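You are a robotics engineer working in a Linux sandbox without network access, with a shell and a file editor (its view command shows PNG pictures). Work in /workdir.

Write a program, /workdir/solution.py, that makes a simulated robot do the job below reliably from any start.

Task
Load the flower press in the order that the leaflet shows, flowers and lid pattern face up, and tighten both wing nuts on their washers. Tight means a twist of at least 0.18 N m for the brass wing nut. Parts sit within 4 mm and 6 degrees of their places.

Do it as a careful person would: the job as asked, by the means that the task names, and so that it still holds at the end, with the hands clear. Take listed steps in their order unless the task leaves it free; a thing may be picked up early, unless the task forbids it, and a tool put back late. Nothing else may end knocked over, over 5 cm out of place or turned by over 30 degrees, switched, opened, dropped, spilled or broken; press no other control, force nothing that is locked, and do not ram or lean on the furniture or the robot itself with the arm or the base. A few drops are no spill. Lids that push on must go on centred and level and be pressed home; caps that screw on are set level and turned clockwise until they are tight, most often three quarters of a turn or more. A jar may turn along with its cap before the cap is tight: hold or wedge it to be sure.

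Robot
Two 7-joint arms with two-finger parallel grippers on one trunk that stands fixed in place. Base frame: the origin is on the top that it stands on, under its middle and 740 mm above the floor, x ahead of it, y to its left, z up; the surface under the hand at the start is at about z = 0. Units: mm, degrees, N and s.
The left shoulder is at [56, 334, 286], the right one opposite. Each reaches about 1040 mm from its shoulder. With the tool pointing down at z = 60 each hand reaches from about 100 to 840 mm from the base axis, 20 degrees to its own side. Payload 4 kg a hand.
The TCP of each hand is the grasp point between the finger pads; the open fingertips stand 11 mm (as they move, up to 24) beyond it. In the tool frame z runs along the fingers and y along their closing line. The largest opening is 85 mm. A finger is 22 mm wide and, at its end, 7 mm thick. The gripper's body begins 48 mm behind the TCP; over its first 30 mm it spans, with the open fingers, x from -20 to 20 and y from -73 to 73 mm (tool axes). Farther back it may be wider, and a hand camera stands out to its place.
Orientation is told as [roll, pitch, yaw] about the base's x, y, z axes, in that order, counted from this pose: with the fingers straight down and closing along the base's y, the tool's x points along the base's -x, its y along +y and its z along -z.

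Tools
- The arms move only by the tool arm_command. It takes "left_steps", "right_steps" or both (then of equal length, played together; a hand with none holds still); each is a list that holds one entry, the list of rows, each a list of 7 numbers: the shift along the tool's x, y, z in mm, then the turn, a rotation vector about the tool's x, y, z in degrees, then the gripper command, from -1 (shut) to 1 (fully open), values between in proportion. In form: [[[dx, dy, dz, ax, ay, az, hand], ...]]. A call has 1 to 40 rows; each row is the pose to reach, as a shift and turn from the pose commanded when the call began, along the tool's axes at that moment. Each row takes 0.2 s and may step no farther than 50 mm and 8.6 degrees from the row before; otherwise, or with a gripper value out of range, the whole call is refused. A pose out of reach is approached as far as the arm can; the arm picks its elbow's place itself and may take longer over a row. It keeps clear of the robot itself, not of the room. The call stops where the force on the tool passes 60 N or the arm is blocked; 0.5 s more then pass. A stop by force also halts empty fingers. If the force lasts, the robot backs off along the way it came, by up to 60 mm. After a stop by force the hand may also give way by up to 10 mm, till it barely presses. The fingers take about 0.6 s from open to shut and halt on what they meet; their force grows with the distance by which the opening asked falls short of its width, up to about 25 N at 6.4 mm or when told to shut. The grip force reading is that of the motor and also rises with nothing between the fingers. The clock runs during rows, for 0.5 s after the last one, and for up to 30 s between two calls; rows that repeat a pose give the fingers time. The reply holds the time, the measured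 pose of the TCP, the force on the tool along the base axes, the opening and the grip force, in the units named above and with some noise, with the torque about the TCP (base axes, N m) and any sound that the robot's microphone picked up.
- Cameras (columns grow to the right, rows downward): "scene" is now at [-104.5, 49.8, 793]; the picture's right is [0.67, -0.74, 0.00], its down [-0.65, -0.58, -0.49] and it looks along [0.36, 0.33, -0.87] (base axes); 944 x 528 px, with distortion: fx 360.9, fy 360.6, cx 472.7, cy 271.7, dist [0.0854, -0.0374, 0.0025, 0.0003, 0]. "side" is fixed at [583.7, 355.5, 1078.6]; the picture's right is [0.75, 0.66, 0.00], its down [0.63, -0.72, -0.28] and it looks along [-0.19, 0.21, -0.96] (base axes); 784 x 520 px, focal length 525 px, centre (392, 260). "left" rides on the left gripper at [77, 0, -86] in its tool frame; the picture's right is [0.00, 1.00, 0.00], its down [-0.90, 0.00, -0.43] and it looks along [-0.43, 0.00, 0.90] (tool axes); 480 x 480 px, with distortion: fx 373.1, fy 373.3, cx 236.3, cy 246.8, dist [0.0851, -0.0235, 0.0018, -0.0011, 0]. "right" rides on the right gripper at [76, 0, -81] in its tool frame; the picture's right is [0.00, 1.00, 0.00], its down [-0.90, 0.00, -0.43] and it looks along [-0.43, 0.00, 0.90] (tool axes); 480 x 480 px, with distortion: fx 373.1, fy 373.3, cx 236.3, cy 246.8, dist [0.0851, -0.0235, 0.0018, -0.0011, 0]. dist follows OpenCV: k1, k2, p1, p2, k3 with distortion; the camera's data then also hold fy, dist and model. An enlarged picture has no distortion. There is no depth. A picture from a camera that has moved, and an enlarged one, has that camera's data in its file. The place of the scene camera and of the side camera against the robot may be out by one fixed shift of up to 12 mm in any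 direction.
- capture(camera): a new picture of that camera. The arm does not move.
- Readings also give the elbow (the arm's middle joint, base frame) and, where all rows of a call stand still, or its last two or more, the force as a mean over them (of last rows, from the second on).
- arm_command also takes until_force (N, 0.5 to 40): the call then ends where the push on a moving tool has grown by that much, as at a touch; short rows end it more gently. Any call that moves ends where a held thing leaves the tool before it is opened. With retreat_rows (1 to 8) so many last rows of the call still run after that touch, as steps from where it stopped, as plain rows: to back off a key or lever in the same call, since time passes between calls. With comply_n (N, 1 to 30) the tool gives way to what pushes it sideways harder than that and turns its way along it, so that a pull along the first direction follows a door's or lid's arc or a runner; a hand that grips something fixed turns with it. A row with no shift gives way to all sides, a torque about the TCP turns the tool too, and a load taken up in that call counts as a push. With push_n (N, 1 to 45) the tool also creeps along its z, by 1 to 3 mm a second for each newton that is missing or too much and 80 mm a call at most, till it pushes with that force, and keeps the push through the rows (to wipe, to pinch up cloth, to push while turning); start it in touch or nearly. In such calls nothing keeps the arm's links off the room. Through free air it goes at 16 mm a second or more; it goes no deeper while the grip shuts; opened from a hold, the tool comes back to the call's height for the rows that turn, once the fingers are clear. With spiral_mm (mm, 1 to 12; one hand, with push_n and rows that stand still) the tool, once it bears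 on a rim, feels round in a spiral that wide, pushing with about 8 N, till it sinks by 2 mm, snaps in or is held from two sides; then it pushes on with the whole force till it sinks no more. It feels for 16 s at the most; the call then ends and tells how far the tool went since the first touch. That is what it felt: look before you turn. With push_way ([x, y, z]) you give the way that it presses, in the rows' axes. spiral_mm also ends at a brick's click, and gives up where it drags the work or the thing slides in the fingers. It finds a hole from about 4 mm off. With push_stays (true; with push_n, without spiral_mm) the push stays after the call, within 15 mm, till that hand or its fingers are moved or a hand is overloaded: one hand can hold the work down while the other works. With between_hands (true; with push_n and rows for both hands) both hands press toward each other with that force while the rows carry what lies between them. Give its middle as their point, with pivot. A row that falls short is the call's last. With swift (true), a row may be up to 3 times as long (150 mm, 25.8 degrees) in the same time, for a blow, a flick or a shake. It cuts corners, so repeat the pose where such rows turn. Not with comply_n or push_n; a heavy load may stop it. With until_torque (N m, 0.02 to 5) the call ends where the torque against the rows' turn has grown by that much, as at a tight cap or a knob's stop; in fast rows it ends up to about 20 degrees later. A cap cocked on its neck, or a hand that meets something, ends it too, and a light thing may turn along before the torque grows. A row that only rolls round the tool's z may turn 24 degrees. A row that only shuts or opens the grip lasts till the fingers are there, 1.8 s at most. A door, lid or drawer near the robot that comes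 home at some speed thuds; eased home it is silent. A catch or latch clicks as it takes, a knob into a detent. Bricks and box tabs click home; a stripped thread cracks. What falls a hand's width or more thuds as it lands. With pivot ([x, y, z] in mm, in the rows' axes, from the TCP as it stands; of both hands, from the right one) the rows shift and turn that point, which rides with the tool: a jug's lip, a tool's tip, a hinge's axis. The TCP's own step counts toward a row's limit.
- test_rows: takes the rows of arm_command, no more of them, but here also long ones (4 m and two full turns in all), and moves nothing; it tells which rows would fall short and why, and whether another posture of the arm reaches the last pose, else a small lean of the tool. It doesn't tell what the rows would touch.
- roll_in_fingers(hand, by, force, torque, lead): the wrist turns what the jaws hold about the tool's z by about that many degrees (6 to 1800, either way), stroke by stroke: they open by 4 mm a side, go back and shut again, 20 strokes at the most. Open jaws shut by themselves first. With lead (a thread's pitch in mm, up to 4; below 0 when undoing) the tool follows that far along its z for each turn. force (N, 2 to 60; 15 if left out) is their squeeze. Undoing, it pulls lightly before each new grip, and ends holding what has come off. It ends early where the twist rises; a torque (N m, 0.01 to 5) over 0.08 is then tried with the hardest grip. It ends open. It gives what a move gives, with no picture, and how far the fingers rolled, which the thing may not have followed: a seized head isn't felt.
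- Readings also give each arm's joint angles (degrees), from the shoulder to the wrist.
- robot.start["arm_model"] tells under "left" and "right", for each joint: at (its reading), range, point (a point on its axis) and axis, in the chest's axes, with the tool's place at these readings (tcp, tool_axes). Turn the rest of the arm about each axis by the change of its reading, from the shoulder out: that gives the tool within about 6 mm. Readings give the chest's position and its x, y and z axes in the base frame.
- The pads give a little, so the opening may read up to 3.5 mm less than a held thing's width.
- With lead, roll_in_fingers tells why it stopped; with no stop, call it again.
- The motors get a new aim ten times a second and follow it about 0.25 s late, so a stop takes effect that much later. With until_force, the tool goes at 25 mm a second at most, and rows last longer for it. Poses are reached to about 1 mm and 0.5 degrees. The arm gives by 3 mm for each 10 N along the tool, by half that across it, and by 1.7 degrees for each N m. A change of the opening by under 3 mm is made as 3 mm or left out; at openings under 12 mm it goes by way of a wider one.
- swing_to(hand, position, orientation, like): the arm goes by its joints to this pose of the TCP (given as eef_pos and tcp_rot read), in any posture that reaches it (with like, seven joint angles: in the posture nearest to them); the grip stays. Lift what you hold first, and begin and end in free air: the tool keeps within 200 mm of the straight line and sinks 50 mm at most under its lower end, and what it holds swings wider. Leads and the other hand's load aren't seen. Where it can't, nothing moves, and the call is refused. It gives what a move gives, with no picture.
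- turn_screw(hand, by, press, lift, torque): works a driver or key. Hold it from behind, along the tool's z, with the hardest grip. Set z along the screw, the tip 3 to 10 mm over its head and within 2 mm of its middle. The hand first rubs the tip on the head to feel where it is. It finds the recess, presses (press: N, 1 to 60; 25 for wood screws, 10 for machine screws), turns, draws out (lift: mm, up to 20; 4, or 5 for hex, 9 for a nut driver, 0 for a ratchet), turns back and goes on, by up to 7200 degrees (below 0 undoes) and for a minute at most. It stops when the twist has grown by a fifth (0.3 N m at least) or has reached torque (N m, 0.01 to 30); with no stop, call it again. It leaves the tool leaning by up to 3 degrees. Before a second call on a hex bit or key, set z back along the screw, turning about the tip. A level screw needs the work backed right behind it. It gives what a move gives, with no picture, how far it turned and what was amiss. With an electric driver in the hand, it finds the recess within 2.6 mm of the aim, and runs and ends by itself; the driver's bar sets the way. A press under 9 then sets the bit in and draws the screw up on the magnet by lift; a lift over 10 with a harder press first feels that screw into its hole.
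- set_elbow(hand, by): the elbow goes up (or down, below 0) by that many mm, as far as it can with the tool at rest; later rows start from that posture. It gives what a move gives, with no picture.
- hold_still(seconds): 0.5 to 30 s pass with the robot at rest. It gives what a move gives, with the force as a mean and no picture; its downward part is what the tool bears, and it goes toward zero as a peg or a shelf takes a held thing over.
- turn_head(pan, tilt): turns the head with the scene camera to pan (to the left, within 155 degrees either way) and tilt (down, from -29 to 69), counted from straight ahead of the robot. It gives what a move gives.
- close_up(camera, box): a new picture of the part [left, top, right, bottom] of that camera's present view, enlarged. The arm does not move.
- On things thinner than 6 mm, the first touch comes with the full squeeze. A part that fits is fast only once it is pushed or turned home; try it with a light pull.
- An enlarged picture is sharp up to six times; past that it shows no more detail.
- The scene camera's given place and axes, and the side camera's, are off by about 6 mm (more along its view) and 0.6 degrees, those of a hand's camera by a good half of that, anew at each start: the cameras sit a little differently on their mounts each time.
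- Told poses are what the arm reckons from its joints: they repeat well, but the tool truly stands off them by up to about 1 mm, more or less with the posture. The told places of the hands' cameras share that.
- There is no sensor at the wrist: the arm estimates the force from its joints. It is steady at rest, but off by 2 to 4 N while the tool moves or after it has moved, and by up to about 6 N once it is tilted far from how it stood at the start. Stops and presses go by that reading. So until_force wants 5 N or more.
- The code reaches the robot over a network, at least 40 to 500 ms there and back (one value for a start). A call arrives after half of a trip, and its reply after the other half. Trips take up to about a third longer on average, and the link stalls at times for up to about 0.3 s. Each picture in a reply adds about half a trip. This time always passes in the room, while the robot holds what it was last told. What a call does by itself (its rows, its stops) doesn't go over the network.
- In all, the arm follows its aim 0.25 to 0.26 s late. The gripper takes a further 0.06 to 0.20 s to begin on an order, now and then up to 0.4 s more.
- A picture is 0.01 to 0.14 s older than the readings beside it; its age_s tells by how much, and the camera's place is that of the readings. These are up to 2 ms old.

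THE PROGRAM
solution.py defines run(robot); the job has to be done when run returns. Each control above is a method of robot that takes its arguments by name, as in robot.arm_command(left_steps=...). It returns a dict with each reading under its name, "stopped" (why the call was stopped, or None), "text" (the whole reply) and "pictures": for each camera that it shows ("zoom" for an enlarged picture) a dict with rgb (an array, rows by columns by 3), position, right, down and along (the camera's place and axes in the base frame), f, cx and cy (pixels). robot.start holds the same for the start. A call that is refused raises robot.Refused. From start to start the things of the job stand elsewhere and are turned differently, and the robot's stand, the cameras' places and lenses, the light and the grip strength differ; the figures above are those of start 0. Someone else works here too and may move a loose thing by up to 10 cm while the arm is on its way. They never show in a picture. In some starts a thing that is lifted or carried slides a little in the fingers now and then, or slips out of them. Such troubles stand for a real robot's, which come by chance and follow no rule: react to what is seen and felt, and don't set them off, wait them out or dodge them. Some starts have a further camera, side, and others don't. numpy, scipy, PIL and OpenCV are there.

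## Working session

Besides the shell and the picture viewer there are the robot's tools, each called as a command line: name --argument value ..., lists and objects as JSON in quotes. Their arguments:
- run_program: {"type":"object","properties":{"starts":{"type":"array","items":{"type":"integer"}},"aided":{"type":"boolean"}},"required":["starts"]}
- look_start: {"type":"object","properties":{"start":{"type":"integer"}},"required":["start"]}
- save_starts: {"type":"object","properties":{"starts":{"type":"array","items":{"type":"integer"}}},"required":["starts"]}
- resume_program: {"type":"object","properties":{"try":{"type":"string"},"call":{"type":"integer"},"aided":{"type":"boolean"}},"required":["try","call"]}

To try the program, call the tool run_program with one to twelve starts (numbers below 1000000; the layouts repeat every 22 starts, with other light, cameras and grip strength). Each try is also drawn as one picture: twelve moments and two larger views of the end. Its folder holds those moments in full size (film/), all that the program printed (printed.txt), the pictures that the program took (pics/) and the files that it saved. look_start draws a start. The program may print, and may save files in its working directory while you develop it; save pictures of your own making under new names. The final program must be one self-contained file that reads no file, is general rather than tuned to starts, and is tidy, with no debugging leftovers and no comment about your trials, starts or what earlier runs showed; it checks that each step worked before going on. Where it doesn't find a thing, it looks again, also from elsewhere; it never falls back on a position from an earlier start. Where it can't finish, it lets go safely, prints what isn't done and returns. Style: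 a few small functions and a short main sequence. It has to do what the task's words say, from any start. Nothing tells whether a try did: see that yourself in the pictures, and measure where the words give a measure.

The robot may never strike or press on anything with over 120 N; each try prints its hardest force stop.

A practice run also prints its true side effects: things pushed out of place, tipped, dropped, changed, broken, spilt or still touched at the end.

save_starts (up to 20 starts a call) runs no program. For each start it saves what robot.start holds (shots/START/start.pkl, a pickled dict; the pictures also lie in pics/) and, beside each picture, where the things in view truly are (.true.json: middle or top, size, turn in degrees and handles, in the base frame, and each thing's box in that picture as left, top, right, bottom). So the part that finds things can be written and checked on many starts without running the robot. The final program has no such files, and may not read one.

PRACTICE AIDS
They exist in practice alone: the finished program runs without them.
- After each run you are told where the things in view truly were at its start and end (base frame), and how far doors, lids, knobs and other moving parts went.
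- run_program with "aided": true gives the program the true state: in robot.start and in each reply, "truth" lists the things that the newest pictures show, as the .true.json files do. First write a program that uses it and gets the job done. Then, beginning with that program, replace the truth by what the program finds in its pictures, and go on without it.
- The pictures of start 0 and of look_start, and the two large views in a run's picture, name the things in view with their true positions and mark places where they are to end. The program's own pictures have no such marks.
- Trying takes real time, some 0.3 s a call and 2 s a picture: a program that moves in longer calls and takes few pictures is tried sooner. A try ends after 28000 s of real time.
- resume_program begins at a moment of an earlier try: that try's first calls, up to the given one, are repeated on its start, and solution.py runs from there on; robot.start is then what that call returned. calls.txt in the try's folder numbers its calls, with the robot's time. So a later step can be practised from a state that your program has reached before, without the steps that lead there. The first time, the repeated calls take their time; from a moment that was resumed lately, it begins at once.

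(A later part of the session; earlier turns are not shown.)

```bash
cd /workdir; cat src/a_core.py src/b_fit.py
```

```text
"""Load the flower press as its leaflet shows and tighten both wing nuts (mm, degrees, N)."""
import contextlib

import cv2
import numpy as np
from numpy.linalg import norm
from scipy import ndimage, optimize
from scipy.spatial.transform import Rotation

UP = np.array([0.0, 0.0, 1.0])
DOWNWARD = np.diag([-1.0, 1.0, -1.0])
UPPER_ARM, FOREARM, WRIST = 421.0, 314.0, 310.0


class Trouble(Exception):
    """A step did not come out as it should."""


def expect(condition, complaint):
    if not condition:
        raise Trouble(complaint)


# Geometry

def turn(vector):
    return Rotation.from_rotvec(vector, degrees=True).as_matrix()


def turn_of(matrix):
    return Rotation.from_matrix(matrix).as_rotvec(degrees=True)


def spin(yaw):
    return turn(UP * yaw)


def wrap(angle, period=360.0):
    return (angle + period / 2) % period - period / 2


def bearing(vector):
    return np.degrees(np.arctan2(vector[1], vector[0]))


def attitude(yaw, lean=0.0, roll=0.0):
    """Tool axes; a positive lean swings the hand's camera over the top."""
    return Rotation.from_euler('xyz', [roll, lean, yaw], degrees=True).as_matrix() @ DOWNWARD


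def angles_of(axes):
    return Rotation.from_matrix(axes @ DOWNWARD).as_euler('xyz', degrees=True)[::-1]


def block(xs, ys, zs):
    return np.array([[x, y, z] for x in xs for y in ys for z in zs], float)


def ring(radius, centre=(0, 0, 0), count=24):
    angle = np.linspace(0, 2 * np.pi, count, endpoint=False)
    return np.stack([np.cos(angle), np.sin(angle), 0 * angle], -1) * radius + centre


class Pose:
    """A place with axes; for a fitted thing also the share of its edges that show and that the picture bears out."""

    def __init__(self, place, axes=np.eye(3), support=0.0, seen=0.0):
        self.place, self.axes, self.support, self.seen = np.array(place, float), axes, support, seen

    def __add__(self, shift):
        return Pose(self.place + shift, self.axes)

    def __matmul__(self, other):
        return Pose(self.at(other.place), self.axes @ other.axes)

    def inverse(self):
        return Pose(-self.place @ self.axes, self.axes.T)

    def at(self, points):
        return self.place + np.asarray(points, float) @ self.axes.T

    def turned(self, vector):
        return Pose(self.place, self.axes @ turn(vector))

    def lifted_to(self, height):
        return Pose([*self.place[:2], height], self.axes)

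    def gap_to(self, other):
        return norm((self.place - other.place)[:2])

    @property
    def yaw(self):
        return bearing(self.axes[:, 0])

    @property
    def tilt(self):
        return np.degrees(np.arccos(np.clip(self.axes[2, 2], -1, 1)))


def finger_length(gap):
    """How far the fingertips stand beyond the TCP at this opening."""
    return np.sqrt(57.15 ** 2 - (gap / 2 - 5.2) ** 2) - 32.5


def gripper_solids(gap, spare=0.0):
    """The fingers and their links as convex bodies in the tool frame."""
    tip, inner = finger_length(gap), gap / 2
    finger = np.vstack([block([-11 - spare, 11 + spare], [inner - spare, inner + 7 + spare], [tip + spare]),
                        block([-11 - spare, 11 + spare], [inner - spare, inner + 13 + spare], [tip - 38])])
    links = np.vstack([block([-19, 19], [inner + 4, inner + 33], [tip - 42]), block([-19, 19], [inner + 4, 62], [-55])])
    return [finger, finger * [1, -1, 1], links, links * [1, -1, 1]]


# The robot

def camera_pose(picture):
    axes = np.array([picture[k] for k in ('right', 'down', 'along')]).T
    return Pose(picture['position'], Rotation.from_matrix(axes).as_matrix())


class View:
    """A hand camera's picture with its place in the base frame."""

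    def __init__(self, picture, hand):
        self.rgb, self.gap = picture['rgb'], hand.gap
        self.tool = Pose(hand.now.place, camera_pose(picture).axes @ hand.camera.axes.T)
        self.told = self.tool @ hand.camera
        self.focal = np.array([picture['f'], picture.get('fy', picture['f'])])
        self.centre = np.array([picture['cx'], picture['cy']])
        self.dist = np.array(picture.get('dist', np.zeros(5)), float)
        self.correct(hand.mount)
        self.prepare()

    def prepare(self):
        self.colour = self.rgb.astype(np.float32)
        self.clear = np.pad(np.full(np.subtract(self.rgb.shape[:2], 4), 255, np.uint8), 2)
        for solid in gripper_solids(self.gap, 1.2):
            self.hide(self.tool.at(solid))

    def correct(self, mount):
        """Apply the camera's shift and turn on its mount, given in tool axes."""
        self.eye = self.told.place + self.tool.axes @ mount[:3]
        self.axes = turn(self.tool.axes @ mount[3:]) @ self.told.axes

    def project(self, points):
        local = (points - self.eye) @ self.axes
        flat = np.clip(local[..., :2] / np.maximum(local[..., 2:], 1e-3), -1.2, 1.2)
        x, y, (k1, k2, p1, p2, k3) = flat[..., 0], flat[..., 1], self.dist
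        r = x * x + y * y
        bend = np.stack([2 * p1 * x * y + p2 * (r + 2 * x * x), p1 * (r + 2 * y * y) + 2 * p2 * x * y], -1)
        return (flat * (1 + r * (k1 + r * (k2 + r * k3)))[..., None] + bend) * self.focal + self.centre

    def pixels(self, places, image=None):
        flat = places.reshape(-1, 2).astype(np.float32)
        padded = np.pad(flat, ((0, 1024 - len(flat) % 1024), (0, 0))).reshape(-1, 1024, 2)
        values = cv2.remap(self.colour if image is None else image, padded, None, cv2.INTER_LINEAR)
        values = values.reshape(padded.size // 2, -1)
        return values[:len(flat)].reshape(*places.shape[:-1], values.shape[1])

    def sees(self, places):
        return self.pixels(places, self.clear)[..., 0] > 250

    def hide(self, corners):
        """Leave out the part of the picture that this convex body covers."""
        cv2.fillConvexPoly(self.clear, cv2.convexHull(self.project(corners).astype(np.int32)), 0)

    def plan(self, pose, half, grain=1.0):
        """A patch of a pose's x-y plane as seen from above: its x and y, its colours and which of them show."""
        x, y = np.meshgrid(*(np.arange(-h, h + grain / 2, grain) for h in half))
        places = self.project(pose.at(np.stack([x, y, 0 * x], -1)))
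        return x, y, self.pixels(places), self.sees(places)


class Hand:
    """One arm with its gripper and camera."""

    def __init__(self, robot, side):
        self.robot, self.side, self.sign = robot, side, 1 if side == 'left' else -1
        self.shoulder = np.array(robot.start['arm_model'][side]['point'][1]) + robot.start['chest position']
        self.mount = np.zeros(6)
        self.note(robot.start)
        self.aim, self.aim_gap = self.now, min(self.gap, 85.0)
        self.camera = self.now.inverse() @ camera_pose(robot.start['pictures'][side])

    def note(self, reply):
        self.reply = reply
        self.now = Pose(reply[f'{self.side}_eef_pos'], attitude(*reply[f'{self.side}_tcp_rot'][::-1]))
        self.gap = reply[f'{self.side}_finger_gap']
        self.force = np.array(reply[f'{self.side}_wrist_force'])
        self.torque = np.array(reply[f'{self.side}_ft_torque'])
        self.joints = np.array(reply[f'{self.side}_joint angles'])

    def play(self, poses, **options):
        """Run through these poses, one a row; tell whether the arm was stopped on the way."""
        for first in range(0, len(poses), 40):
            part = poses[first:first + 40]
            steps = [self.aim.inverse() @ pose for pose in part]
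            rows = [np.r_[step.place, turn_of(step.axes), self.aim_gap / 42.5 - 1].tolist() for step in steps]
            self.note(self.robot.arm_command(**{f'{self.side}_steps': [rows]}, **options))
            self.aim = self.now if self.reply['stopped'] or 'out of reach' in self.reply['text'] else part[-1]
            if self.reply['stopped']:
                return True
        return False

    @staticmethod
    def path(start, goal, step=45.0, swing=None, arch=1):
        """Rows along a line, turning by the given yaw or else the short way round; an arch puts off the change of height."""
        begin, shift = angles_of(start.axes), goal.place - start.place
        change = wrap(angles_of(goal.axes) - begin)
        change[0] = change[0] if swing is None else swing
        count = int(max(norm(shift * [1, 1, arch]) / step, norm(change) / 8.0)) + 1
        return [Pose(start.place + shift * [k, k, k ** arch], attitude(*(begin + change * k))) for k in np.arange(1, count + 1) / count]

    def move(self, goal, step=45.0, rest=1, **options):
        return self.play(self.path(self.aim, goal, step) + [goal] * rest, **options)

    def feel(self, goal, force=8.0):
        """Go gently to a pose; tell whether something was touched before it."""
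        return self.move(goal, step=4.0, until_force=force)

    def trimmed(self, goal):
        """The aim that makes up for what the joints fell short by in the last move."""
        expect(norm(self.aim.place - self.now.place) < 4, 'the arm does not get there')
        return self.aim @ self.now.inverse() @ goal

    def sink(self, goal):
        """Come straight down to a pose exactly."""
        self.move(goal + UP * 9, step=10.0)
        for height in (4, 0):
            self.move(self.trimmed(goal + UP * height), rest=2)

    def grip(self, gap):
        self.aim_gap = float(np.clip(gap, 0, 85))
        self.play([self.aim])

    def limbs(self, pose):
        """The wrist, and the highest place that the elbow can take, with the tool at this pose."""
        wrist = pose.at([0, 0, -WRIST])
        line = wrist - self.shoulder
        span = norm(line)
        along = np.clip((UPPER_ARM ** 2 + span ** 2 - FOREARM ** 2) / (2 * span), -UPPER_ARM, UPPER_ARM)
        above = UP - line * line[2] / span ** 2
        return wrist, self.shoulder + line / span * along + above / norm(above) * np.sqrt(UPPER_ARM ** 2 - along ** 2)

    def wrist_angles(self, pose):
        """The wrist's bend, and its twist from the middle of its range."""
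        wrist, elbow = self.limbs(pose)
        x, y, z = (wrist - elbow) @ pose.axes
        return np.degrees(np.arctan2(np.hypot(x, y), z)), np.degrees(np.arctan2(y, x))

    def ease(self, pose):
        """How far the arm stays from its limits at this pose, roughly in degrees."""
        span, (bend, twist) = norm(self.limbs(pose)[0] - self.shoulder), self.wrist_angles(pose)
        return min((span - 245) / 2, (730 - span) / 2, 117 - bend, bend - 8, 175 - abs(twist))

    def easiest(self, poses, enough=20.0):
        """The first of these poses that the arm takes with ease, or else the least strained one."""
        return max(poses, key=lambda pose: min(self.ease(pose), enough))

    def travel(self, goal, height=113.0):
        """Rise, cross over the way round that the wrist allows, and come down at the pose."""
        start, over = (pose.lifted_to(max(pose.place[2], height)) for pose in (self.aim, goal))
        rows = self.path(self.aim, start) if start.place[2] > self.aim.place[2] else []
        sweep = wrap(bearing(self.limbs(over)[0] - self.shoulder) - bearing(self.limbs(start)[0] - self.shoulder))
        twist = -self.sign * self.joints[6]
        wanted = self.wrist_angles(over)[1] - twist + sweep
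        swing = wanted + wrap(angles_of(over.axes)[0] - angles_of(start.axes)[0] - wanted)
        early, late = Pose(start.place, over.axes), Pose(over.place, start.axes)
        arches = (3, 2, 1) if start.place[2] > over.place[2] + 100 else (1,)
        ways = [self.path(start, over, swing=swing, arch=arch) for arch in arches]
        ways += [self.path(start, late, arch=arches[0]) + self.path(late, over, swing=swing),
                 self.path(start, early, swing=swing) + self.path(early, over, arch=arches[0])]
        rows += max(ways, key=lambda way: min(5.0, *(self.ease(pose) + 0.01 for pose in way)))
        expect(not self.play(rows + [over] * 2), 'the arm was stopped or lost its load on the way')
        sag = self.limbs(over)[1][2] - self.reply[f'{self.side}_elbow'][2]
        if sag > 25:
            self.note(self.robot.set_elbow(hand=self.side, by=float(sag)))
        miss = self.now.place - self.aim.place
        self.aim = self.now if norm(miss) > 2 else self.aim + 0.3 * miss
        if norm(self.aim.place - goal.place) > 1.5:
            expect(not self.move(goal, rest=2), 'the arm was stopped or lost its load on the way')

    def unfold(self, goal):
        """Go to a high pose in the plain posture: shoulder forward, elbow up, wrist bent down."""
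        if self.joints[1] < 0 or self.joints[5] < 0:
            self.move(self.aim.lifted_to(goal.place[2]))
            like = [-self.sign * bearing(goal.place - self.shoulder), 25, 0, 65, 0, 90, -self.sign * self.wrist_angles(goal)[1]]
            try:
                self.note(self.robot.swing_to(hand=self.side, position=goal.place.tolist(), like=np.array(like).tolist(),
                                              orientation=angles_of(goal.axes)[::-1].tolist()))
                self.aim = self.now
            except self.robot.Refused:
                pass
        self.travel(goal, goal.place[2])

    def stance(self, point, axes, distance, pixel=(240, 170)):
        """The pose with these axes from which the point shows at this pixel from this far."""
        ray = self.camera.axes @ np.append((np.array(pixel) - 240) / 373, 1)
        return Pose(point - axes @ (self.camera.place + self.mount[:3] + distance * ray / norm(ray)), axes)

    def look(self):
        return View(self.robot.capture(camera=self.side)['pictures'][self.side], self)

    def enlarge(self, view, point, half):
        """A closer picture of what lies within this distance of a point of the present view."""
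        size = np.clip(half * view.focal[0] / norm(point - view.eye), 40, 200)
        middle = np.clip(view.project(point), size, len(view.rgb) - size)
        box = np.round([*(middle - size), *(middle + size)]).astype(int).tolist()
        return View(self.robot.close_up(camera=self.side, box=box)['pictures']['zoom'], self)


# Fitting shapes to pictures

class Shape:
    """What draws a thing's edges in a picture: closed lines, and the outlines of convex solids."""

    def __init__(self, lines=(), solids=(), pitch=1.0):
        self.lines, self.solids, self.pitch = list(lines), list(solids), pitch

    def edges(self, view, pose):
        """Points on the edges in the thing's own frame, and the edges' normals in the picture."""
        drawn = [view.project(pose.at(solid)).astype(np.float32) for solid in self.solids]
        orders = [cv2.convexHull(flat, returnPoints=False)[:, 0] for flat in drawn]
        points, normals = [], []
        lines = [line for line in self.lines if not orders or line[0, 2] < pose.inverse().at(view.eye)[2]]
        for k, loop in enumerate([solid[order] for solid, order in zip(self.solids, orders)] + lines):
            loop = np.vstack([loop, loop[:1]])
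            way = np.append(0, np.cumsum(norm(np.diff(loop, axis=0), axis=1)))
            marks = np.arange(self.pitch / 2, way[-1] - 0.05, self.pitch)
            here, ahead = (np.stack([np.interp(marks + d, way, c) for c in loop.T], -1) for d in (0, 0.05))
            flat = view.project(pose.at(here))
            along = view.project(pose.at(ahead)) - flat
            keep = norm(along, axis=1) > 0.3 * np.percentile(norm(along, axis=1), 90) + 1e-9
            for j, order in enumerate(orders):
                if j != k < len(orders):
                    keep &= np.array([cv2.pointPolygonTest(drawn[j][order], tuple(p), False) < 0 for p in flat], bool)
            points.append(here[keep])
            normals.append(along[keep, ::-1] * [1, -1] / norm(along[keep], axis=1)[:, None])
        return np.vstack(points), np.vstack(normals)


def nearest_edges(view, flat, normals, reach):
    """How far along each normal the best colour edge lies (pixels), how strong it is, and whether it shows."""
    steps = np.arange(-np.ceil(reach) - 3, np.ceil(reach) + 3.1, 0.5)
    lines = flat[:, None] + normals[:, None] * steps[:, None]
    beside = normals[:, None, ::-1] * [1, -1]
    colours = sum(view.pixels(lines + beside * k) for k in (-1, 0, 1)) / 3
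    slope = norm(ndimage.gaussian_filter1d(colours, 1.6, axis=1, order=1), axis=2) * 2
    peaks = (slope >= np.roll(slope, 1, 1)) & (slope >= np.roll(slope, -1, 1)) & (np.abs(steps) <= reach)
    best = np.clip(np.argmax(peaks * np.sqrt(slope) * (1 - 0.5 * (steps / (reach + 1)) ** 2), axis=1), 1, len(steps) - 2)
    low, top, high = (slope[np.arange(len(flat)), best + k] for k in (-1, 0, 1))
    shift = steps[best] + 0.25 * np.clip((high - low) / np.maximum(2 * top - low - high, 1e-6), -1, 1)
    return shift, top * peaks.any(1), view.sees(lines[:, [3, len(steps) // 2, -4]]).all(1)


def refine(views, shape, pose, freedom, reach=4.0, tolerance=0.35):
    """Fit a pose to the pictures' edges; freedom is the spread of its three shifts and three turns in its own axes."""
    freedom = np.array(freedom, float)
    free = np.flatnonzero(freedom)

    def moved(values):
        change = np.zeros(6)
        change[free] = values * freedom[free]
        return pose @ Pose(change[:3], turn(change[3:]))

    def misfit(values):
        now = moved(values)
        return np.concatenate([((view.project(now.at(points)) - goal) * normals).sum(1)
                               for view, points, goal, normals in matches] + [values])

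    values = np.zeros(len(free))
    for span in (reach, reach, reach / 2, reach / 4, 0, 0):
        now, matches, hits, total = moved(values), [], [], 1
        for view in views:
            scale = view.focal[0] / norm(now.place - view.eye)
            points, normals = shape.edges(view, now)
            flat = view.project(now.at(points))
            shift, strength, shows = nearest_edges(view, flat, normals, max(span * scale, 2 * tolerance * scale, 2.0))
            good, unit = shows & (strength > 2.5), max(max(tolerance, span / 3) * scale, 0.7)
            matches.append((view, points[good], (flat + normals * shift[:, None])[good], normals[good] / unit))
            hits.append((good & (np.abs(shift) < unit))[shows])
            total += len(points)
        values = optimize.least_squares(misfit, values, loss='cauchy', f_scale=0.6, max_nfev=8).x
    hits, result = np.concatenate(hits), moved(values)
    result.support, result.seen = hits.sum() / max(len(hits), 8), len(hits) / total
    return result


def seek(view, shape, poses, radius, grain):
    """Where the picture's edges match the shape in one of these poses, shifted level by up to a radius; the best first."""
    centre = poses[0].place
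    size = int(max(norm(part, axis=1).max() for part in shape.lines + shape.solids) * 1.3 / grain) + 2
    x, y, colours, shows = view.plan(Pose(centre), [(round(radius / grain) + size) * grain] * 2, grain)
    smooth = cv2.GaussianBlur(np.sqrt(colours), (0, 0), 0.8)
    slopes = (cv2.Sobel(smooth, cv2.CV_32F, 1, 0) + 1j * cv2.Sobel(smooth, cv2.CV_32F, 0, 1)) / 8
    field = (slopes ** 2).sum(2) / ((np.abs(slopes) ** 2).sum(2) + 0.012) * ndimage.binary_erosion(shows, iterations=2)
    stretch = view.project(centre + np.eye(3)[:2]) - view.project(centre)
    scores = []
    for pose in poses:
        points, normals = shape.edges(view, pose)
        cells = (view.project(pose.at(points)) - view.project(centre)) @ np.linalg.inv(stretch) / grain
        kernel = np.zeros((2 * size + 1, 2 * size + 1), complex)
        np.add.at(kernel, tuple(np.clip(cells.round().astype(int) + size, 0, 2 * size).T[::-1]),
                  np.exp(2j * np.angle(normals @ stretch.T @ [1, 1j])) / len(points))
        scores.append(cv2.filter2D(field.real, -1, kernel.real) + cv2.filter2D(field.imag, -1, kernel.imag))
    best, which = np.max(scores, 0) * (np.hypot(x, y) <= radius), np.argmax(scores, 0)
    peaks = sorted(map(tuple, np.argwhere((best == ndimage.maximum_filter(best, size // 2 + 1)) & (best > 0.15))), key=lambda at: -best[at])
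    return [Pose(poses[which[at]].place + [x[at], y[at], 0], poses[which[at]].axes, best[at]) for at in peaks[:12]]


def locate(view, shape, poses, radius, grain, freedom, count=2):
    """Search round these poses and fit the best matches; the support is zero where there is none."""
    fits = [refine([view], shape, pose, freedom, 5 * grain, grain) for pose in seek(view, shape, poses, radius, grain)[:count]]
    return max(fits + [Pose(poses[0].place, poses[0].axes)], key=lambda pose: pose.support * min(pose.seen + 0.4, 1))
```

```bash
cd /workdir; cat src/c_boards.py src/d_bench.py src/e_layers.py
```

```text
# The base and the layers

def rounded(length, width, radius=4.0):
    """The outline of a board's top face."""
    arc = ring(radius, count=12)
    signs = [(1, 1), (-1, 1), (-1, -1), (1, -1)]
    return np.vstack([arc[np.arange(3 * k, 3 * k + 4) % 12] + [x * (length / 2 - radius), y * (width / 2 - radius), 0]
                      for k, (x, y) in enumerate(signs)])


LENGTH, WIDTH, HOLE, RACK, BASE, BOLT_TOP = 176.0, 54.0, 73.0, 12.0, 16.0, 65.0
THICKNESS = {'card': 4.4, 'daisy': 3.0, 'fern': 3.0, 'viola': 3.0, 'lid': 10.0}
LEAFLET_ORDER = ['card', 'daisy', 'card', 'fern', 'card', 'viola', 'card', 'lid']
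ENDS = [('first', -1), ('second', 1)]
BOARD = Shape([rounded(LENGTH, WIDTH)], pitch=2.0)
LAYER = Shape([rounded(LENGTH, WIDTH), ring(4, (HOLE, 0, 0)), ring(4, (-HOLE, 0, 0))], pitch=1.0)


def bolt(height):
    """What stands out of a bolt, down to this far under its flat tip."""
    return Shape([ring(2)], [np.vstack([ring(3, UP * -height), ring(3, UP * -1), ring(2)])], pitch=0.3)


BOLT_END = bolt(3)


def find_rectangles(view, height, length=LENGTH, width=WIDTH, grain=2.0):
    """Level rectangles of this size in the picture, the best first."""
    ray = view.axes @ [0, -0.1, 1]
    centre = view.eye + ray * (height - view.eye[2]) / ray[2]
    half = min(0.95 * norm(centre - view.eye), 440)
    _, _, colours, shows = view.plan(Pose(centre), (half, half), grain / 2)
    size = (len(shows) // 2, len(shows) // 2)
    colours = cv2.resize(np.sqrt(colours), size, interpolation=cv2.INTER_AREA)
    shows = cv2.erode(cv2.resize(shows.astype(np.float32), size), np.ones((3, 3)))
    slopes = [cv2.Sobel(colours, cv2.CV_32F, *order) / 8 for order in ((1, 0), (0, 1))]
    long, short = round(length / grain / 2), round(width / grain / 2)
    best, best_yaw = np.zeros(size, np.float32), np.zeros(size, np.float32)
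    for yaw in np.arange(0, 180, 2.5):
        cos, sin = np.float32(np.cos(np.radians(yaw))), np.float32(np.sin(np.radians(yaw)))
        along, across = (norm(slopes[0] * a + slopes[1] * b, axis=2) for a, b in ((cos, sin), (-sin, cos)))
        twist = cv2.getRotationMatrix2D((size[0] / 2, size[0] / 2), yaw, 1)
        sides = []
        for edge, window, offset, axis in ((across - 2 * along, (2 * long - 4, 1), short, 0),
                                           (along - 2 * across, (1, 2 * short - 4), long, 1)):
            edge = cv2.warpAffine(np.clip(edge / 0.25, 0, 1) * shows, twist, size)
            edge = cv2.blur(edge, window, borderType=cv2.BORDER_CONSTANT)
            sides += [np.roll(edge, offset, axis), np.roll(edge, -offset, axis)]
        score = np.sqrt(sides[0] * sides[1] + 1e-6) * (0.2 + 0.4 * (sides[2] + sides[3]))
        score = cv2.warpAffine(score, twist, size, flags=cv2.WARP_INVERSE_MAP | cv2.INTER_LINEAR)
        best_yaw[score > best] = yaw
        best = np.maximum(best, score)
    peaks = np.argwhere((best == ndimage.maximum_filter(best, int(40 / grain))) & (best > 0.3))
    peaks = sorted(peaks, key=lambda peak: -best[tuple(peak)])[:14]
    return [Pose(centre + [(col + 0.25) * grain - half, (row + 0.25) * grain - half, 0], spin(best_yaw[row, col]))
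            for row, col in peaks]


def kind_of(view, pose):
    """Which layer lies at this pose, told by its colour and its picture."""
    x, y, colours, shows = view.plan(pose, (86, 24))
    logs = np.log(colours + 8)
    border, middle = shows & ((np.abs(y) > 21) | (np.abs(x) > 80)), shows & (np.abs(x) < 50) & (np.abs(y) < 12)
    if middle.sum() < 1500 or border.sum() < 300:
        return None
    ground = np.median(logs[border], axis=0)
    red, green, blue = (logs[middle] - ground).T
    if np.percentile(blue - green, 80) > 0.25:
        return 'viola'
    if ground[2] - ground[0] > -0.33 and np.percentile(green - (red + blue) / 2, 80) > 0.12:
        return 'fern'
    if ground[2] - ground[0] > -0.33:
        return 'daisy' if np.percentile(red - blue, 80) > 0.06 else None
    return 'lid' if np.median([darkness(view, pose, along, 6, 13.5) for along in (-27, 0, 27)]) > 0.2 else 'card'


def darkness(view, pose, along, inner, outer):
    """How much darker a board is on a small circle than on a larger one round it."""
    rings = [np.log(view.pixels(view.project(pose.at(ring(radius, (along, 0, 0))))) + 8) for radius in (outer, inner)]
    return np.median(rings[0].mean(1)) - np.median(rings[1].mean(1))


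def has_holes(view, pose):
    return min(darkness(view, pose, along, 1.5, 8) for along in (-HOLE, HOLE)) > 0.4


def boards_in(view, height):
    """The boards that lie at about this height in a picture."""
    rough = [refine([view], BOARD, pose, (6, 6, 6, 0, 0, 4), 5, 1.2) for pose in find_rectangles(view, height)]
    fitted = [refine([view], BOARD, pose, (2, 2, 3, 2, 2, 1), 3, 0.8) for pose in rough if pose.support > 0.6]
    return [pose for pose in fitted if pose.support > 0.86 and pose.seen > 0.8 and pose.tilt < 20]


def bolt_tip(hand, view, guess, radius=6.0):
    """The flat tip of a bolt near this pose, found in an enlarged picture."""
    close = hand.enlarge(view, guess.place, radius + 10)
    tip = locate(close, BOLT_END, [guess], radius, 0.15, (0.5, 0.5, 0, 0, 0, 0))
    if tip.support < 0.7:
        save(close, 'tipbad', guess=(guess.place, guess.axes))
    return tip


def bolts_in(hand, view, guess):
    """The press as its two bolts show it, their known spacing giving the height; None if they are not there."""
    tips = [bolt_tip(hand, view, guess @ Pose([x, 0, BOLT_TOP])) for x in (-HOLE, HOLE)]
    line = tips[1].place - tips[0].place
    middle = view.eye + (tips[0].place + line / 2 - view.eye) * 2 * HOLE / norm(line)
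    press = Pose(middle - UP * BOLT_TOP, spin(bearing(line)))
    log('bolts', ps(press), [round(tip.support, 2) for tip in tips], round(norm(line), 2))
    return press if min(tip.support for tip in tips) > 0.6 and abs(norm(line) - 2 * HOLE) < 5 else None


# Keeping track of the work

class Bench:
    """What is known of the work, and the looks that keep it up to date."""

    def __init__(self, hand):
        self.hand, self.press, self.top, self.bolts_bare = hand, None, BASE, True
        self.layers, self.stacks, self.misses = [], [], []
        self.open_side, self.tight = np.zeros(3), set()
        self.held, self.load, self.way_back = None, None, None

    def bolt(self, end, height=BOLT_TOP):
        return self.press @ Pose([end * HOLE, 0, height])

    def clearance(self, points):
        """How far the nearest of these points stays beside the press."""
        return norm(np.maximum(np.abs(self.press.inverse().at(points))[..., :2] - [LENGTH / 2, WIDTH / 2], 0), axis=-1).min()

    def merit(self, pose):
        """How well a pose suits the arm and keeps wrist and camera off the leaflet, which stands behind the washers."""
        overhang = -np.array([[0, 0, -WRIST], self.hand.camera.place]) @ pose.axes.T @ self.open_side
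        return min(self.hand.ease(pose), 12) - max(overhang.max() - 20, 0) / 12

    def look(self):
        view = self.hand.look()
        if self.held:
            view.hide((view.tool @ self.held).at(self.load))
        return view

    def look_at(self, point, distance, not_from=None):
        """Look down at a point with as little turning of the hand as the arm's reach allows, but not from near this eye."""
        hand, yaw = self.hand, angles_of(self.hand.aim.axes)[0]
        turns = sorted(((k, lean) for k in range(-180, 180, 20) for lean in (10, 0, 22, -12, 35)),
                       key=lambda turn: abs(turn[0]) + 5 * abs(turn[1] - 8))
        stances = [hand.stance(point, attitude(yaw + k, lean), distance) for k, lean in turns]
        if not_from is not None:
            old_eye = point + (not_from - point) * distance / norm(not_from - point)
            stances = [pose for pose in stances if norm(pose.at(hand.camera.place) - old_eye) > distance / 4]
        hand.unfold(hand.easiest(stances))
        return self.look()

    def take_in(self, view):
        """Note the loose layers that a picture shows, and the boards that may be the press."""
        for pose in boards_in(view, BASE) + (boards_in(view, self.top) if self.top > BASE + 10 else []):
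            self.layers = [(kind, known) for kind, known in self.layers if known.gap_to(pose) > 25]
            shaft = bolt(BOLT_TOP - self.top)
            shafts = np.mean([refine([view], shaft, pose @ Pose([x, 0, BOLT_TOP - self.top]), (1, 1, 0, 0, 0, 0), 1.5, 0.7).support
                              for x in (-HOLE, HOLE)])
            holed = has_holes(view, pose)
            log('  board', kind_of(view, pose), ps(pose), round(shafts, 2), holed)
            if holed and not (self.press and self.press.gap_to(pose) < 4):
                self.layers.append((kind_of(view, pose), pose))
            if abs(pose.place[2] - self.top) < 15 and (shafts > (0.65 if holed else 0.4) or not self.bolts_bare):
                self.stacks.append(Pose([*pose.place[:2], 0], spin(pose.yaw), shafts))

    def survey(self, found, near=None):
        """Look over the arm's side of the table, first round a likely place, until the thing is found."""
        hand = self.hand
        spots = [hand.shoulder * [1, 1, 0] + spin(hand.sign * angle) @ [radius, 0, 15]
                 for angle, radius in ((25, 520), (55, 300), (-5, 520), (45, 680), (80, 450), (15, 720), (20, 280))]
        for spot, distance in ([] if near is None else [(near, 420)]) + [(spot, 480) for spot in spots]:
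            result = found(self.look_at(spot, distance))
            if result:
                return result
        raise Trouble('not all that is needed can be seen')

    def press_in(self, view, guess):
        """The press near this pose, by its bolts while they are bare and then by its lid; None if it is not there."""
        board = Pose(UP)
        for shift in ((0, 0, 0), (0, 12, 0), (0, -12, 0), (14, 0, 0), (-14, 0, 0)):
            if board.support < 0.88:
                fit = refine([view], BOARD, guess @ Pose(shift + UP * self.top), (8, 8, 6 * self.bolts_bare, 0, 0, 3), 10, 0.8)
                board = max(board, fit, key=lambda pose: pose.support)
        log('top', ps(board))
        if board.support < 0.6:
            return None
        if self.bolts_bare:
            return bolts_in(self.hand, view, board.lifted_to(board.place[2] - BASE if self.top == BASE else 0))
        return board + UP * -self.top if board.support > 0.8 else None

    def measure_press(self, guess):
        """Look at the press past both sides of the fingers; tell the picture if it is there."""
        hand, back = self.hand, Pose([-30, 0, -80])
        yaw = 90 * np.sign(wrap(angles_of(hand.aim.axes)[0] - guess.yaw) + 1e-6)
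        hand.travel(hand.easiest(guess @ Pose(UP * BOLT_TOP, attitude(yaw + flip)) @ back for flip in (0, 180)))
        view = self.look()
        press = self.press_in(view, guess)
        if not press:
            return None
        turned_round = self.press and abs(wrap(press.yaw - self.press.yaw)) > 90
        self.press = press.turned(UP * 180) if turned_round else press
        self.layers = [(kind, known) for kind, known in self.layers if known.gap_to(press) > 4]
        return view

    def find_press(self):
        """Measure the press where it was, or search for it; tell the last picture of it."""
        def found(view):
            self.stacks = []
            self.take_in(view)
            guesses = sorted(self.stacks, key=lambda pose: -pose.support)
            return next(filter(None, map(self.measure_press, guesses)), None)

        return self.press and self.measure_press(self.press) or self.survey(found, self.press and self.press.place)

    def calibrate(self):
        """Find how the camera sits on its mount by looking at the bolts from several sides."""
        self.find_press()
        hand, views, goals = self.hand, [], []
        stances = [self.press @ Pose(UP * BOLT_TOP, attitude(yaw, lean)) @ Pose([0, 0, -back]) for yaw, lean, back in
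                   ((0, 0, 50), (0, -15, 130), (90, 20, 110), (180, 0, 50), (180, 15, 130), (270, -10, 110))]
        ends = block([-HOLE, HOLE], [0], [BOLT_TOP])
        for stance in sorted((pose for pose in stances if hand.ease(pose) > 0), key=lambda pose: hand.wrist_angles(pose)[1]):
            hand.travel(stance)
            view = hand.look()
            press = self.press_in(view, self.press)
            if press:
                views.append(view)
                goals.append(view.project(press.at(ends)))
        expect(len(views) > 3, 'the press is not where it was')

        def misfit(values):
            points = Pose([*values[6:8], 0], spin(values[8])).at(ends)
            for view in views:
                view.correct(values[:6])
            errors = [(view.project(points) - goal).ravel() * 2 for view, goal in zip(views, goals)]
            return np.concatenate(errors + [values[:6] / [3, 3, 3, 0.5, 0.5, 0.5]])

        fit = optimize.least_squares(misfit, [*hand.mount, *self.press.place[:2], self.press.yaw], loss='soft_l1')
        log('mount', fit.x, 'misfit', np.abs(fit.fun).mean(), np.abs(fit.fun).max(), len(views))
        expect(np.abs(fit.fun).max() < 6, 'the press has moved between the looks')
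        hand.mount, self.press = fit.x[:6], Pose([*fit.x[6:8], 0], spin(fit.x[8]))

    def pinch(self, thing, corners, grip, width, slack):
        """Close the open fingers on a thing and lift it a little; they may bear on something this far above the grip."""
        hand = self.hand
        tips = grip.at(block([-11, 11], [-width / 2, width / 2], [finger_length(width)]))
        grip = grip + UP * max(-0.5 - tips[:, 2].min(), 0)
        hand.move(grip @ Pose([0, 0, -22]))
        if hand.feel(hand.trimmed(grip)):
            say(hand, 'touched')
            self.misses.append(grip)
            expect(hand.now.place[2] - grip.place[2] < slack, 'the fingers met something beside the part')
            hand.move(hand.aim + UP * 0.6)
        say(hand, 'at grip')
        hand.grip(0)
        say(hand, 'gripped')
        self.held, self.load, self.way_back = hand.now.inverse() @ thing, corners, hand.aim + UP
        hand.move(hand.aim + UP * 14, step=7)
        expect(self.holds(), 'the fingers closed on nothing')

    def holds(self):
        return self.held is not None and self.hand.gap > 2

    def measure_held(self, view, shape, freedom, grain):
        """Find how the held thing sits in the fingers, allowing for a slide or a swing about their closing line."""
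        expect(self.holds(), 'the part has slipped out of the fingers')
        pads, best = Pose([0, 0, finger_length(self.hand.gap) - 4]), Pose(UP)
        for slide, pitch in ((slide, pitch) for slide in (0, 1, -1) for pitch in (0, 7, -7, 15, -15, 25, -25)):
            guess = view.tool @ pads @ Pose([slide * 20 * grain, 0, 0], turn([0, pitch, 0])) @ pads.inverse() @ self.held
            pose = refine([view], shape, guess, freedom, 16 * grain, 1.5 * grain)
            pose = refine([view], shape, pose, np.array(freedom) / 2, 4 * grain, grain)
            best = max(best, pose, key=lambda fit: fit.support * (fit.seen > 0.2))
            if best.support > 0.85:
                break
        log('held', ps(self.held.inverse() @ view.tool.inverse() @ best)[:-11], round(best.support, 2), round(best.seen, 2), self.hand.gap, slide, pitch)
        if best.support <= 0.85:
            save(view, 'heldbad', guess=_pl(view.tool @ self.held))
        expect(best.support > 0.7, 'the part sits badly in the fingers')
        self.held = view.tool.inverse() @ best

    def release(self, gap):
        self.hand.grip(gap)
        self.held = None

    def recover(self):
        """Put back what the fingers hold, and rise clear of the work."""
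        hand = self.hand
        hand.aim = hand.now if norm(hand.aim.place - hand.now.place) > 3 and hand.reply['stopped'] else hand.aim
        if self.holds():
            hand.travel(self.way_back + UP * 30)
            hand.feel(self.way_back)
        self.release(hand.gap + 16 if hand.aim_gap < 1 else hand.aim_gap)
        hand.move(hand.aim.lifted_to(max(hand.aim.place[2], 140)))


# Loading the layers

def edge_grip(layer, thickness, lean, flip):
    """The tool's pose that holds a layer by the middle of its long edges."""
    dip = thickness + 1.5 - 6 * abs(np.sin(np.radians(lean)))
    return layer @ Pose([0, 0, -dip], attitude(flip, lean)) @ Pose([0, 0, -finger_length(WIDTH)])


def easiest_grip(bench, layer, thickness):
    """How well the arm can take a layer and bring it to the press, and with which lean and from which end."""
    hand, seat = bench.hand, bench.press + UP * (bench.top + thickness)

    def ease(pose, lean, flip):
        grip = edge_grip(pose, thickness, lean, flip)
        return min(hand.ease(grip), hand.ease(grip.lifted_to(105)))

    return max((min(ease(layer, lean, flip), max(ease(seat, lean, 0), ease(seat, lean, 180)), 16.0)
                - abs(lean) / 10 + ease(layer, lean, flip) / 1000, lean, flip) for lean in range(-36, 37, 6) for flip in (0, 180))


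def find_layer(bench, kind):
    """Hover over a loose layer of this kind; tell its pose and the pose that grips it."""
    hand, thickness, last = bench.hand, THICKNESS[kind], None

    def found(view):
        bench.take_in(view)
        return kind in dict(bench.layers)

    for _ in range(4):
        if kind not in dict(bench.layers):
            bench.survey(found, last and last.place)
        last = max((pose for k, pose in bench.layers if k == kind), key=lambda pose: easiest_grip(bench, pose, thickness))
        bench.layers = [(k, known) for k, known in bench.layers if known is not last]
        _, lean, flip = easiest_grip(bench, last, thickness)
        hand.travel(edge_grip(last, thickness, lean, flip) @ Pose([0, 0, -110]))
        view = hand.look()
        pose = refine([view], LAYER, last, (8, 8, 6, 0, 0, 4), 9)
        pose = refine([view], LAYER, pose, (2, 2, 3, 2, 2, 1), 2, 0.5)
        log('layer', kind, ps(pose), kind_of(view, pose), lean, flip)
        if pose.support > 0.75 and kind_of(view, pose) == kind and has_holes(view, pose):
            pose = pose if pose.tilt > 2 else Pose(pose.place, spin(pose.yaw))
            return pose, edge_grip(pose, thickness, lean, flip)
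        save(view, 'layerbad', guess=_pl(last))
        bench.take_in(view)
    raise Trouble(f'no {kind} layer is to be found')


def check_layer(bench):
    """Measure how the layer sits in the fingers; tell the picture."""
    view = bench.hand.look()
    bench.measure_held(view, LAYER, (5, 1.5, 3, 1.5, 4, 1.5), 0.4)
    return view


def thread_layer(bench, thickness):
    """Lower the held layer over both bolts and let it go on the stack."""
    hand = bench.hand

    def tool_at(height, flip):
        return bench.press @ Pose([0, 0, height + thickness], spin(flip)) @ bench.held.inverse()

    bench.find_press()
    flip = max((0, 180), key=lambda flip: min(hand.ease(tool_at(z, flip)) for z in (bench.top, BOLT_TOP + 15)))
    hand.travel(tool_at(BOLT_TOP + 15, flip))
    check_layer(bench)
    hand.sink(tool_at(BOLT_TOP + 2, flip))
    touched = hand.feel(hand.trimmed(tool_at(BOLT_TOP - thickness - 7, flip)))
    say(hand, 'entered')
    view = check_layer(bench)
    layer = bench.press.inverse() @ view.tool @ bench.held
    log('through', ps(layer)[:-11])
    holes = layer.at(block([-HOLE, HOLE], [0], [-thickness]))
    expect(not touched and holes[:, 2].max() < BOLT_TOP - 2.5, 'the layer caught on a bolt')
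    near = max(bench.bolt(-1), bench.bolt(1), key=lambda tip: tip.place @ view.tool.axes[:, 0])
    tip = bolt_tip(hand, view, near, 3.0)
    log('tip', (tip.place - near.place) @ bench.press.axes, round(tip.support, 2))
    expect(tip.support > 0.6, 'the bolts have not come through the layer')
    fingertips = bench.held.inverse().at(block([-11, 11], [0], [finger_length(WIDTH)]))
    hand.feel(hand.trimmed(tool_at(bench.top + 0.7 - min(fingertips[:, 2].min() + thickness, 0), flip)))
    say(hand, 'down')
    bench.release(72)


def load_layer(bench, kind):
    """Take a layer up by its long edges and put it on the stack."""
    bench.hand.grip(72)
    layer, grip = find_layer(bench, kind)
    bench.pinch(layer, block([-90, 90], [-29, 29], [0, -THICKNESS[kind]]), grip, WIDTH, THICKNESS[kind] - 1)
    check_layer(bench)
    thread_layer(bench, THICKNESS[kind])


def layer_is_on(bench, kind):
    """Whether a layer of this kind now lies face up on the stack, over both bolts; if so the stack has grown by it."""
    view = bench.find_press()
    seat = bench.press + UP * (bench.top + THICKNESS[kind])
    board = refine([view], BOARD, seat, (1, 1, 3, 0, 0, 1), 3, 0.6)
    off = (seat.inverse() @ board).place
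    log('ON?', kind, kind_of(view, board), off, round(board.support, 2))
    if board.support < 0.8 or kind_of(view, board) != kind or norm(off[:2]) > 3 or abs(off[2]) > 2.5:
        save(view, 'noton', guess=_pl(seat))
        return False
    bench.top += THICKNESS[kind]
    return True
```

```bash
cd /workdir; cat src/f_small.py src/g_washers.py src/z_main.py; cat dev/dbg.py dev/lg.sh
```

```text
# Seeing the washers and the wing nuts

WASHER_WIDTH, WASHER_THICKNESS, DECK, RIB = 20.0, 2.0, 8.0, 15.0
RIM = ring(WASHER_WIDTH / 2, UP * WASHER_THICKNESS, 48)
WASHER_CORNERS = np.vstack([RIM, RIM * [1, 1, 0]])
WASHER = Shape([RIM, ring(3.4, UP * WASHER_THICKNESS)], [WASHER_CORNERS], pitch=0.5)
HARDWARE_BLOCK = Shape([rounded(190, 44, 1)], pitch=2.0)

SPAN, HUB_HEIGHT, LEAD_IN, PITCH = 34.0, 10.0, 4.0, 1.0
WING = np.array([(x, y, z) for x, z in ((4.8, 1.7), (12, 4.5), (16.5, 10), (17, 14.9), (15, 18), (11, 18), (4.8, 9))
                 for y in (-1.7, 1.7)])
HUB = np.vstack([ring(6.95, count=36), ring(6, UP * HUB_HEIGHT, 36)])
NUT = Shape([ring(6, UP * HUB_HEIGHT), ring(3.25, UP * HUB_HEIGHT)], [HUB, WING, WING * [-1, 1, 1]], pitch=0.5)
NUT_CORNERS = np.vstack(NUT.solids)
NUT_MIDDLE = UP * 9


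def ground_point(view, pixel, height):
    """Where the ray through a pixel meets a level plane."""
    ray = view.axes @ np.append((np.array(pixel) - view.centre) / view.focal, 1)
    return view.eye + ray * (height - view.eye[2]) / ray[2]


def slid_to(view, point, height):
    """The point at this height that shows at the same place of the picture."""
    return view.eye + (point - view.eye) * (height - view.eye[2]) / (point[2] - view.eye[2])


def washer_spots(view):
    """Places where the picture shows a ring of a washer's size, taken to lie as high as the washers' ribs."""
    spots = seek(view, WASHER, [Pose(ground_point(view, (240, 200), RIB))], 330, 1.0)
    return [spot.place for spot in spots if spot.support > 0.35][:6]


def washer_in(view, point, radius=8.0):
    """The steel washer near this point, level or tipped; its pose is that of its underside."""
    tipped = [Pose(point, turn(spin(yaw) @ [tilt, 0, 0])) for yaw in range(0, 360, 45) for tilt in (22, 40)]
    for poses, play in (([Pose(point)], 0), (tipped, 12)):
        pose = locate(view, WASHER, poses, radius, 0.4, (2, 2, 6, play, play, 0))
        pose = refine([view], WASHER, pose, (1, 1, 6, play, play, 0), 0.8, 0.2) if pose.support else pose
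        if pose.support > 0.75:
            break
    return pose


def brass_spots(view):
    """The middles of nut-sized patches of brass colour, the largest first, taken to lie on the table."""
    centre = ground_point(view, (240, 200), 7)
    x, y, colours, shows = view.plan(Pose(centre), [min(norm(centre - view.eye), 400)] * 2)
    red, green, blue = np.moveaxis(np.log(colours + 6), -1, 0)
    brass = shows & (green - blue > 0.5) & (green - blue > 1.2 * (red - green))
    labels, _ = ndimage.label(ndimage.binary_dilation(brass, iterations=4))
    sizes = np.bincount(labels[brass], minlength=1)
    return [centre + [x[labels == k].mean(), y[labels == k].mean(), 0] for k in np.argsort(-sizes) if 12 < sizes[k] < 900][:8]


def nut_in(view, point, radius=14.0, known=None):
    """The wing nut near this point, lying or standing; its pose is that of its seating face."""
    rough = [known] if known else []
    for tilt, count in ((95, 2), (117, 1), (0, 1)):
        poses = [Pose(point, spin(yaw) @ turn([tilt, 0, 0])) @ Pose(-NUT_MIDDLE) for yaw in range(0, 360 if tilt else 180, 12)]
        found = seek(view, NUT, poses, radius + 9 * (tilt > 0), 0.5)[:count]
        rough += found + [pose.turned([-18, 0, 0]) for pose in found[:1] if tilt == 95]
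    fits = [refine([view], NUT, pose, (4, 4, 4, 6, 6, 6), 2.5, 0.4) for pose in rough]
    fits = [refine([view], NUT, pose, (4, 4, 4, 6, 6, 6), 1.0, 0.25) for pose in fits if pose.support > 0.4]
    return max(fits + [Pose(point)], key=lambda pose: pose.support * min(pose.seen + 0.4, 1))


def resting_place(bench, view, spot):
    """Where a spot that was taken to be on the table really is if the press covers it; None if it is on a bolt."""
    on_lid = slid_to(view, spot, bench.top + 6)
    if min(Pose(on_lid).gap_to(bench.bolt(end)) for end in (-1, 1)) < 20:
        return None
    return on_lid if bench.clearance(on_lid) == 0 else spot


def find_part(bench, spots_in, part_in, middle, half):
    """Search for a loose washer or nut; tell its pose and the last picture of it.

    It has to show at one place from two sides, which its likeness on the leaflet does not."""
    hand = bench.hand

    def found(view):
        part, places = Pose(UP), [resting_place(bench, view, spot) for spot in spots_in(view)]
        for place in sorted((place for place in places if place is not None), key=bench.clearance):
            if part.support < 0.8:
                part = max(part, part_in(hand.enlarge(view, place, half), place), key=lambda pose: pose.support)
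                log('part?', place, ps(part))
        if part.support < 0.55:
            return None
        view = bench.look_at(part.at(middle), 450, view.eye)
        again = part_in(hand.enlarge(view, part.at(middle), half), part.at(middle))
        log('again', ps(again))
        return (again, view) if again.support > 0.72 and again.gap_to(part) < 11 and again.place[2] < BOLT_TOP + 15 else None

    return bench.survey(found, bench.press.place)


def close_look(bench, point, half):
    """An enlarged picture round a point, less what the press hides of it."""
    close = bench.hand.enlarge(bench.hand.look(), point, half)
    if bench.clearance(point) > 0:
        close.hide(bench.press.at(block([-89, 89], [-28, 28], [BASE, bench.top + 1])))
    return close


def check_part(bench, shape):
    """Measure how a washer or a nut sits in the fingers; tell the picture."""
    view = bench.hand.look()
    close = bench.hand.enlarge(view, (view.tool @ bench.held).at(bench.load.mean(0)), 23)
    bench.measure_held(close, shape, (2, 2, 2, 5, 5, 5), 0.18)
    return view


def put_on_bolt(bench, end, shape, depth):
    """Lower the held washer or nut over a bolt, to this far under its tip, and let it go."""
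    hand = bench.hand
    bench.find_press()
    tip, axes = bench.bolt(end), spin((hand.aim @ bench.held).yaw)

    def tool_at(height):
        return Pose(tip.place + UP * height, axes) @ bench.held.inverse()

    for nudge in (0, 0.9, -0.9):
        hand.travel(tool_at(28))
        view = check_part(bench, shape)
        tip = bolt_tip(hand, view, bench.bolt(end), 4.0)
        log('tip', tip.place - bench.bolt(end).place, round(tip.support, 2))
        expect(tip.support > 0.6, 'the bolt is not where it was')
        tip = tip + hand.aim.axes[:, 0] * nudge
        hand.sink(tool_at(2))
        hand.feel(hand.trimmed(tool_at(-depth)), 6)
        say(hand, 'lowered')
        check_part(bench, shape)
        part = hand.now @ bench.held
        log('part', part.place - tip.place, round(part.tilt, 1))
        if part.place[2] < tip.place[2] - 2 and part.gap_to(tip) < 2:
            return bench.release(hand.gap + 12)
    raise Trouble('the part does not go over the bolt')


# Fitting the washers

def closing_line(view, washer):
    """The bearing along which the fingers get past a washer's rim: its level diameter, or else across the rib under it."""
    if washer.tilt > 10:
        return bearing(np.cross(UP, washer.axes[:, 2]))
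    under = slid_to(view, washer.place, RIB) + UP * (DECK - RIB)
    deck = locate(view, HARDWARE_BLOCK, [Pose(under, spin(yaw)) for yaw in range(0, 180, 3)], 32, 1.0, (2, 2, 0, 0, 0, 3))
    log('deck', ps(deck))
    return deck.yaw


def rim_grip(washer, line):
    return Pose(washer.place + UP * (finger_length(WASHER_WIDTH) - 4), attitude(line + 90))


def fit_washer(bench, end):
    """Find a washer, take it by its rim and put it on a bolt."""
    hand = bench.hand
    hand.grip(WASHER_WIDTH + 12)
    washer, view = find_part(bench, washer_spots, washer_in, UP, 22)
    if not bench.open_side.any():
        way = (bench.press.place - washer.place) * [1, 1, 0]
        bench.open_side = way / norm(way)
    line = max(closing_line(view, washer) + np.array([0, 180]), key=lambda line: bench.merit(rim_grip(washer, line)))
    hand.travel(rim_grip(washer, line) @ Pose([0, 0, -50]))
    washer = washer_in(close_look(bench, washer.place, 22), washer.place, 10)
    log('washer', ps(washer))
    expect(washer.support > 0.7, 'the washer is not where it was')
    bench.pinch(washer, WASHER_CORNERS, rim_grip(washer, line), WASHER_WIDTH, 3.5)
    check_part(bench, WASHER)
    put_on_bolt(bench, end, WASHER, BOLT_TOP - bench.top - 5)


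def washer_is_on(bench, end):
    """Whether a washer lies flat on the lid round this bolt."""
    view = bench.find_press()
    seat = bench.bolt(end, bench.top)
    washer = washer_in(bench.hand.enlarge(view, seat.place, 18), seat.place, 4)
    log('WASHER ON?', washer.place - seat.place, round(washer.support, 2))
    return washer.support > 0.6 and washer.tilt < 10 and norm(washer.place - seat.place) < 3


# The job

def attempt(bench, step, item):
    """What a step tells; if it goes wrong, the hand lets go safely and nothing is told."""
    try:
        return step(bench, item)
    except (Trouble, bench.hand.robot.Refused) as trouble:
        print(f'Trying again: {trouble}.')
        log('TROUBLE', trouble, bench.hand.reply['time'], bench.hand.reply['stopped'])
        with contextlib.suppress(Trouble, bench.hand.robot.Refused):
            bench.recover()
        return None


def achieve(bench, act, is_done, item, tries=7):
    """Do a step until a look shows that it is done; tell whether it is."""
    for _ in range(tries):
        attempt(bench, act, item)
        if attempt(bench, is_done, item):
            return True
    return False


def steps_of_job():
    steps = [('find the press', lambda bench, _: bench.calibrate(), lambda bench, _: bench.hand.mount.any(), None)]
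    steps += [(f'load layer {k + 1} ({kind})', load_layer, layer_is_on, kind) for k, kind in enumerate(LEAFLET_ORDER)]
    steps += [(f'fit the {name} washer', fit_washer, washer_is_on, end) for name, end in ENDS]
    for name, end in ENDS:
        steps += [(f'set on the {name} wing nut', fit_nut, nut_on, end), (f'tighten the {name} wing nut', tighten_nut, nut_is_tight, end)]
    return steps


def run(robot):
    side = 'left' if robot.start['pictures']['scene']['along'][1] > 0 else 'right'
    bench, steps = Bench(Hand(robot, side)), steps_of_job()
    while steps and achieve(bench, *steps[0][1:]):
        log('DONE', steps[0][0], bench.hand.reply['time'])
        steps.pop(0)
        ck(bench, f'left{len(steps)}')
    bench.hand.move(bench.hand.aim.lifted_to(max(bench.hand.aim.place[2], 220)))
    print('Not done: ' + '; '.join(step[0] for step in steps) if steps else 'The press is loaded and both wing nuts are tight.')


import pickle as _pk
np.set_printoptions(precision=2,suppress=True,linewidth=200)
_N=[0]
def save(view,name,**extra):
    _N[0]+=1
    d={k:v for k,v in view.__dict__.items() if k not in('colour','clear')}
    d.update(tool=(view.tool.place,view.tool.axes),told=(view.told.place,view.told.axes),**extra)
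    _pk.dump(d,open(f'v{_N[0]:03d}_{name}.pkl','wb'))
LOG=open('log.txt','w')
def log(*a):
    print(*a,file=LOG,flush=True)
def ps(p): return f'{p.place} ypr{angles_of(p.axes@DOWNWARD)} s{p.support:.2f}/{p.seen:.2f}'
def say(h,tag):
    log(f"{h.reply['time']:.0f}s",tag,h.now.place,angles_of(h.now.axes).round(1),'err',h.now.place-h.aim.place,'gap',h.gap,'F',h.force,'T',h.torque,'q',h.joints.round().astype(int),(h.reply["stopped"] or "")[:100],"OOR"*("out of reach" in h.reply["text"]))
def _pl(p): return None if p is None else [p.place.tolist(),np.asarray(p.axes).tolist()]
def _up(p): return None if p is None else Pose(p[0],np.array(p[1]))
def ck(b,name):
    h=b.hand
    d=dict(side=h.side,shoulder=h.shoulder.tolist(),mount=h.mount.tolist(),camera=_pl(h.camera),aim=_pl(h.aim),aim_gap=h.aim_gap,time=h.reply['time'],bench={})
    for k,v in b.__dict__.items():
        if isinstance(v,Pose): d['bench'][k]=('P',_pl(v))
        elif isinstance(v,set): d['bench'][k]=('V',v)
        elif isinstance(v,np.ndarray): d['bench'][k]=('A',v.tolist())
        elif isinstance(v,(int,float,str,type(None))): d['bench'][k]=('V',float(v) if isinstance(v,float) else v)
    h.note(h.robot.hold_still(seconds=0.5))
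    d['time']=h.reply['time']
    open(f'ck_{name}.txt','w').write(repr(d))
def resume(robot,d):
    h=Hand.__new__(Hand);h.robot=robot;h.side=d['side'];h.sign=1 if h.side=='left' else -1
    h.shoulder=np.array(d['shoulder']);h.mount=np.array(d['mount']);h.camera=_up(d['camera'])
    h.note(robot.hold_still(seconds=0.5));h.aim=_up(d['aim']) or h.now;h.aim_gap=d['aim_gap']
    b=Bench(h)
    for k,(t,v) in d['bench'].items(): setattr(b,k,_up(v) if t=='P' else np.array(v) if t=='A' else v)
    return b
for d in "$@"; do echo "== $d $(grep -c '^DONE' $d/log.txt) $(grep '^DONE' $d/log.txt | tail -1) | $(tr '\n' ' ' < $d/printed.txt | cut -c1-600)"; done
```

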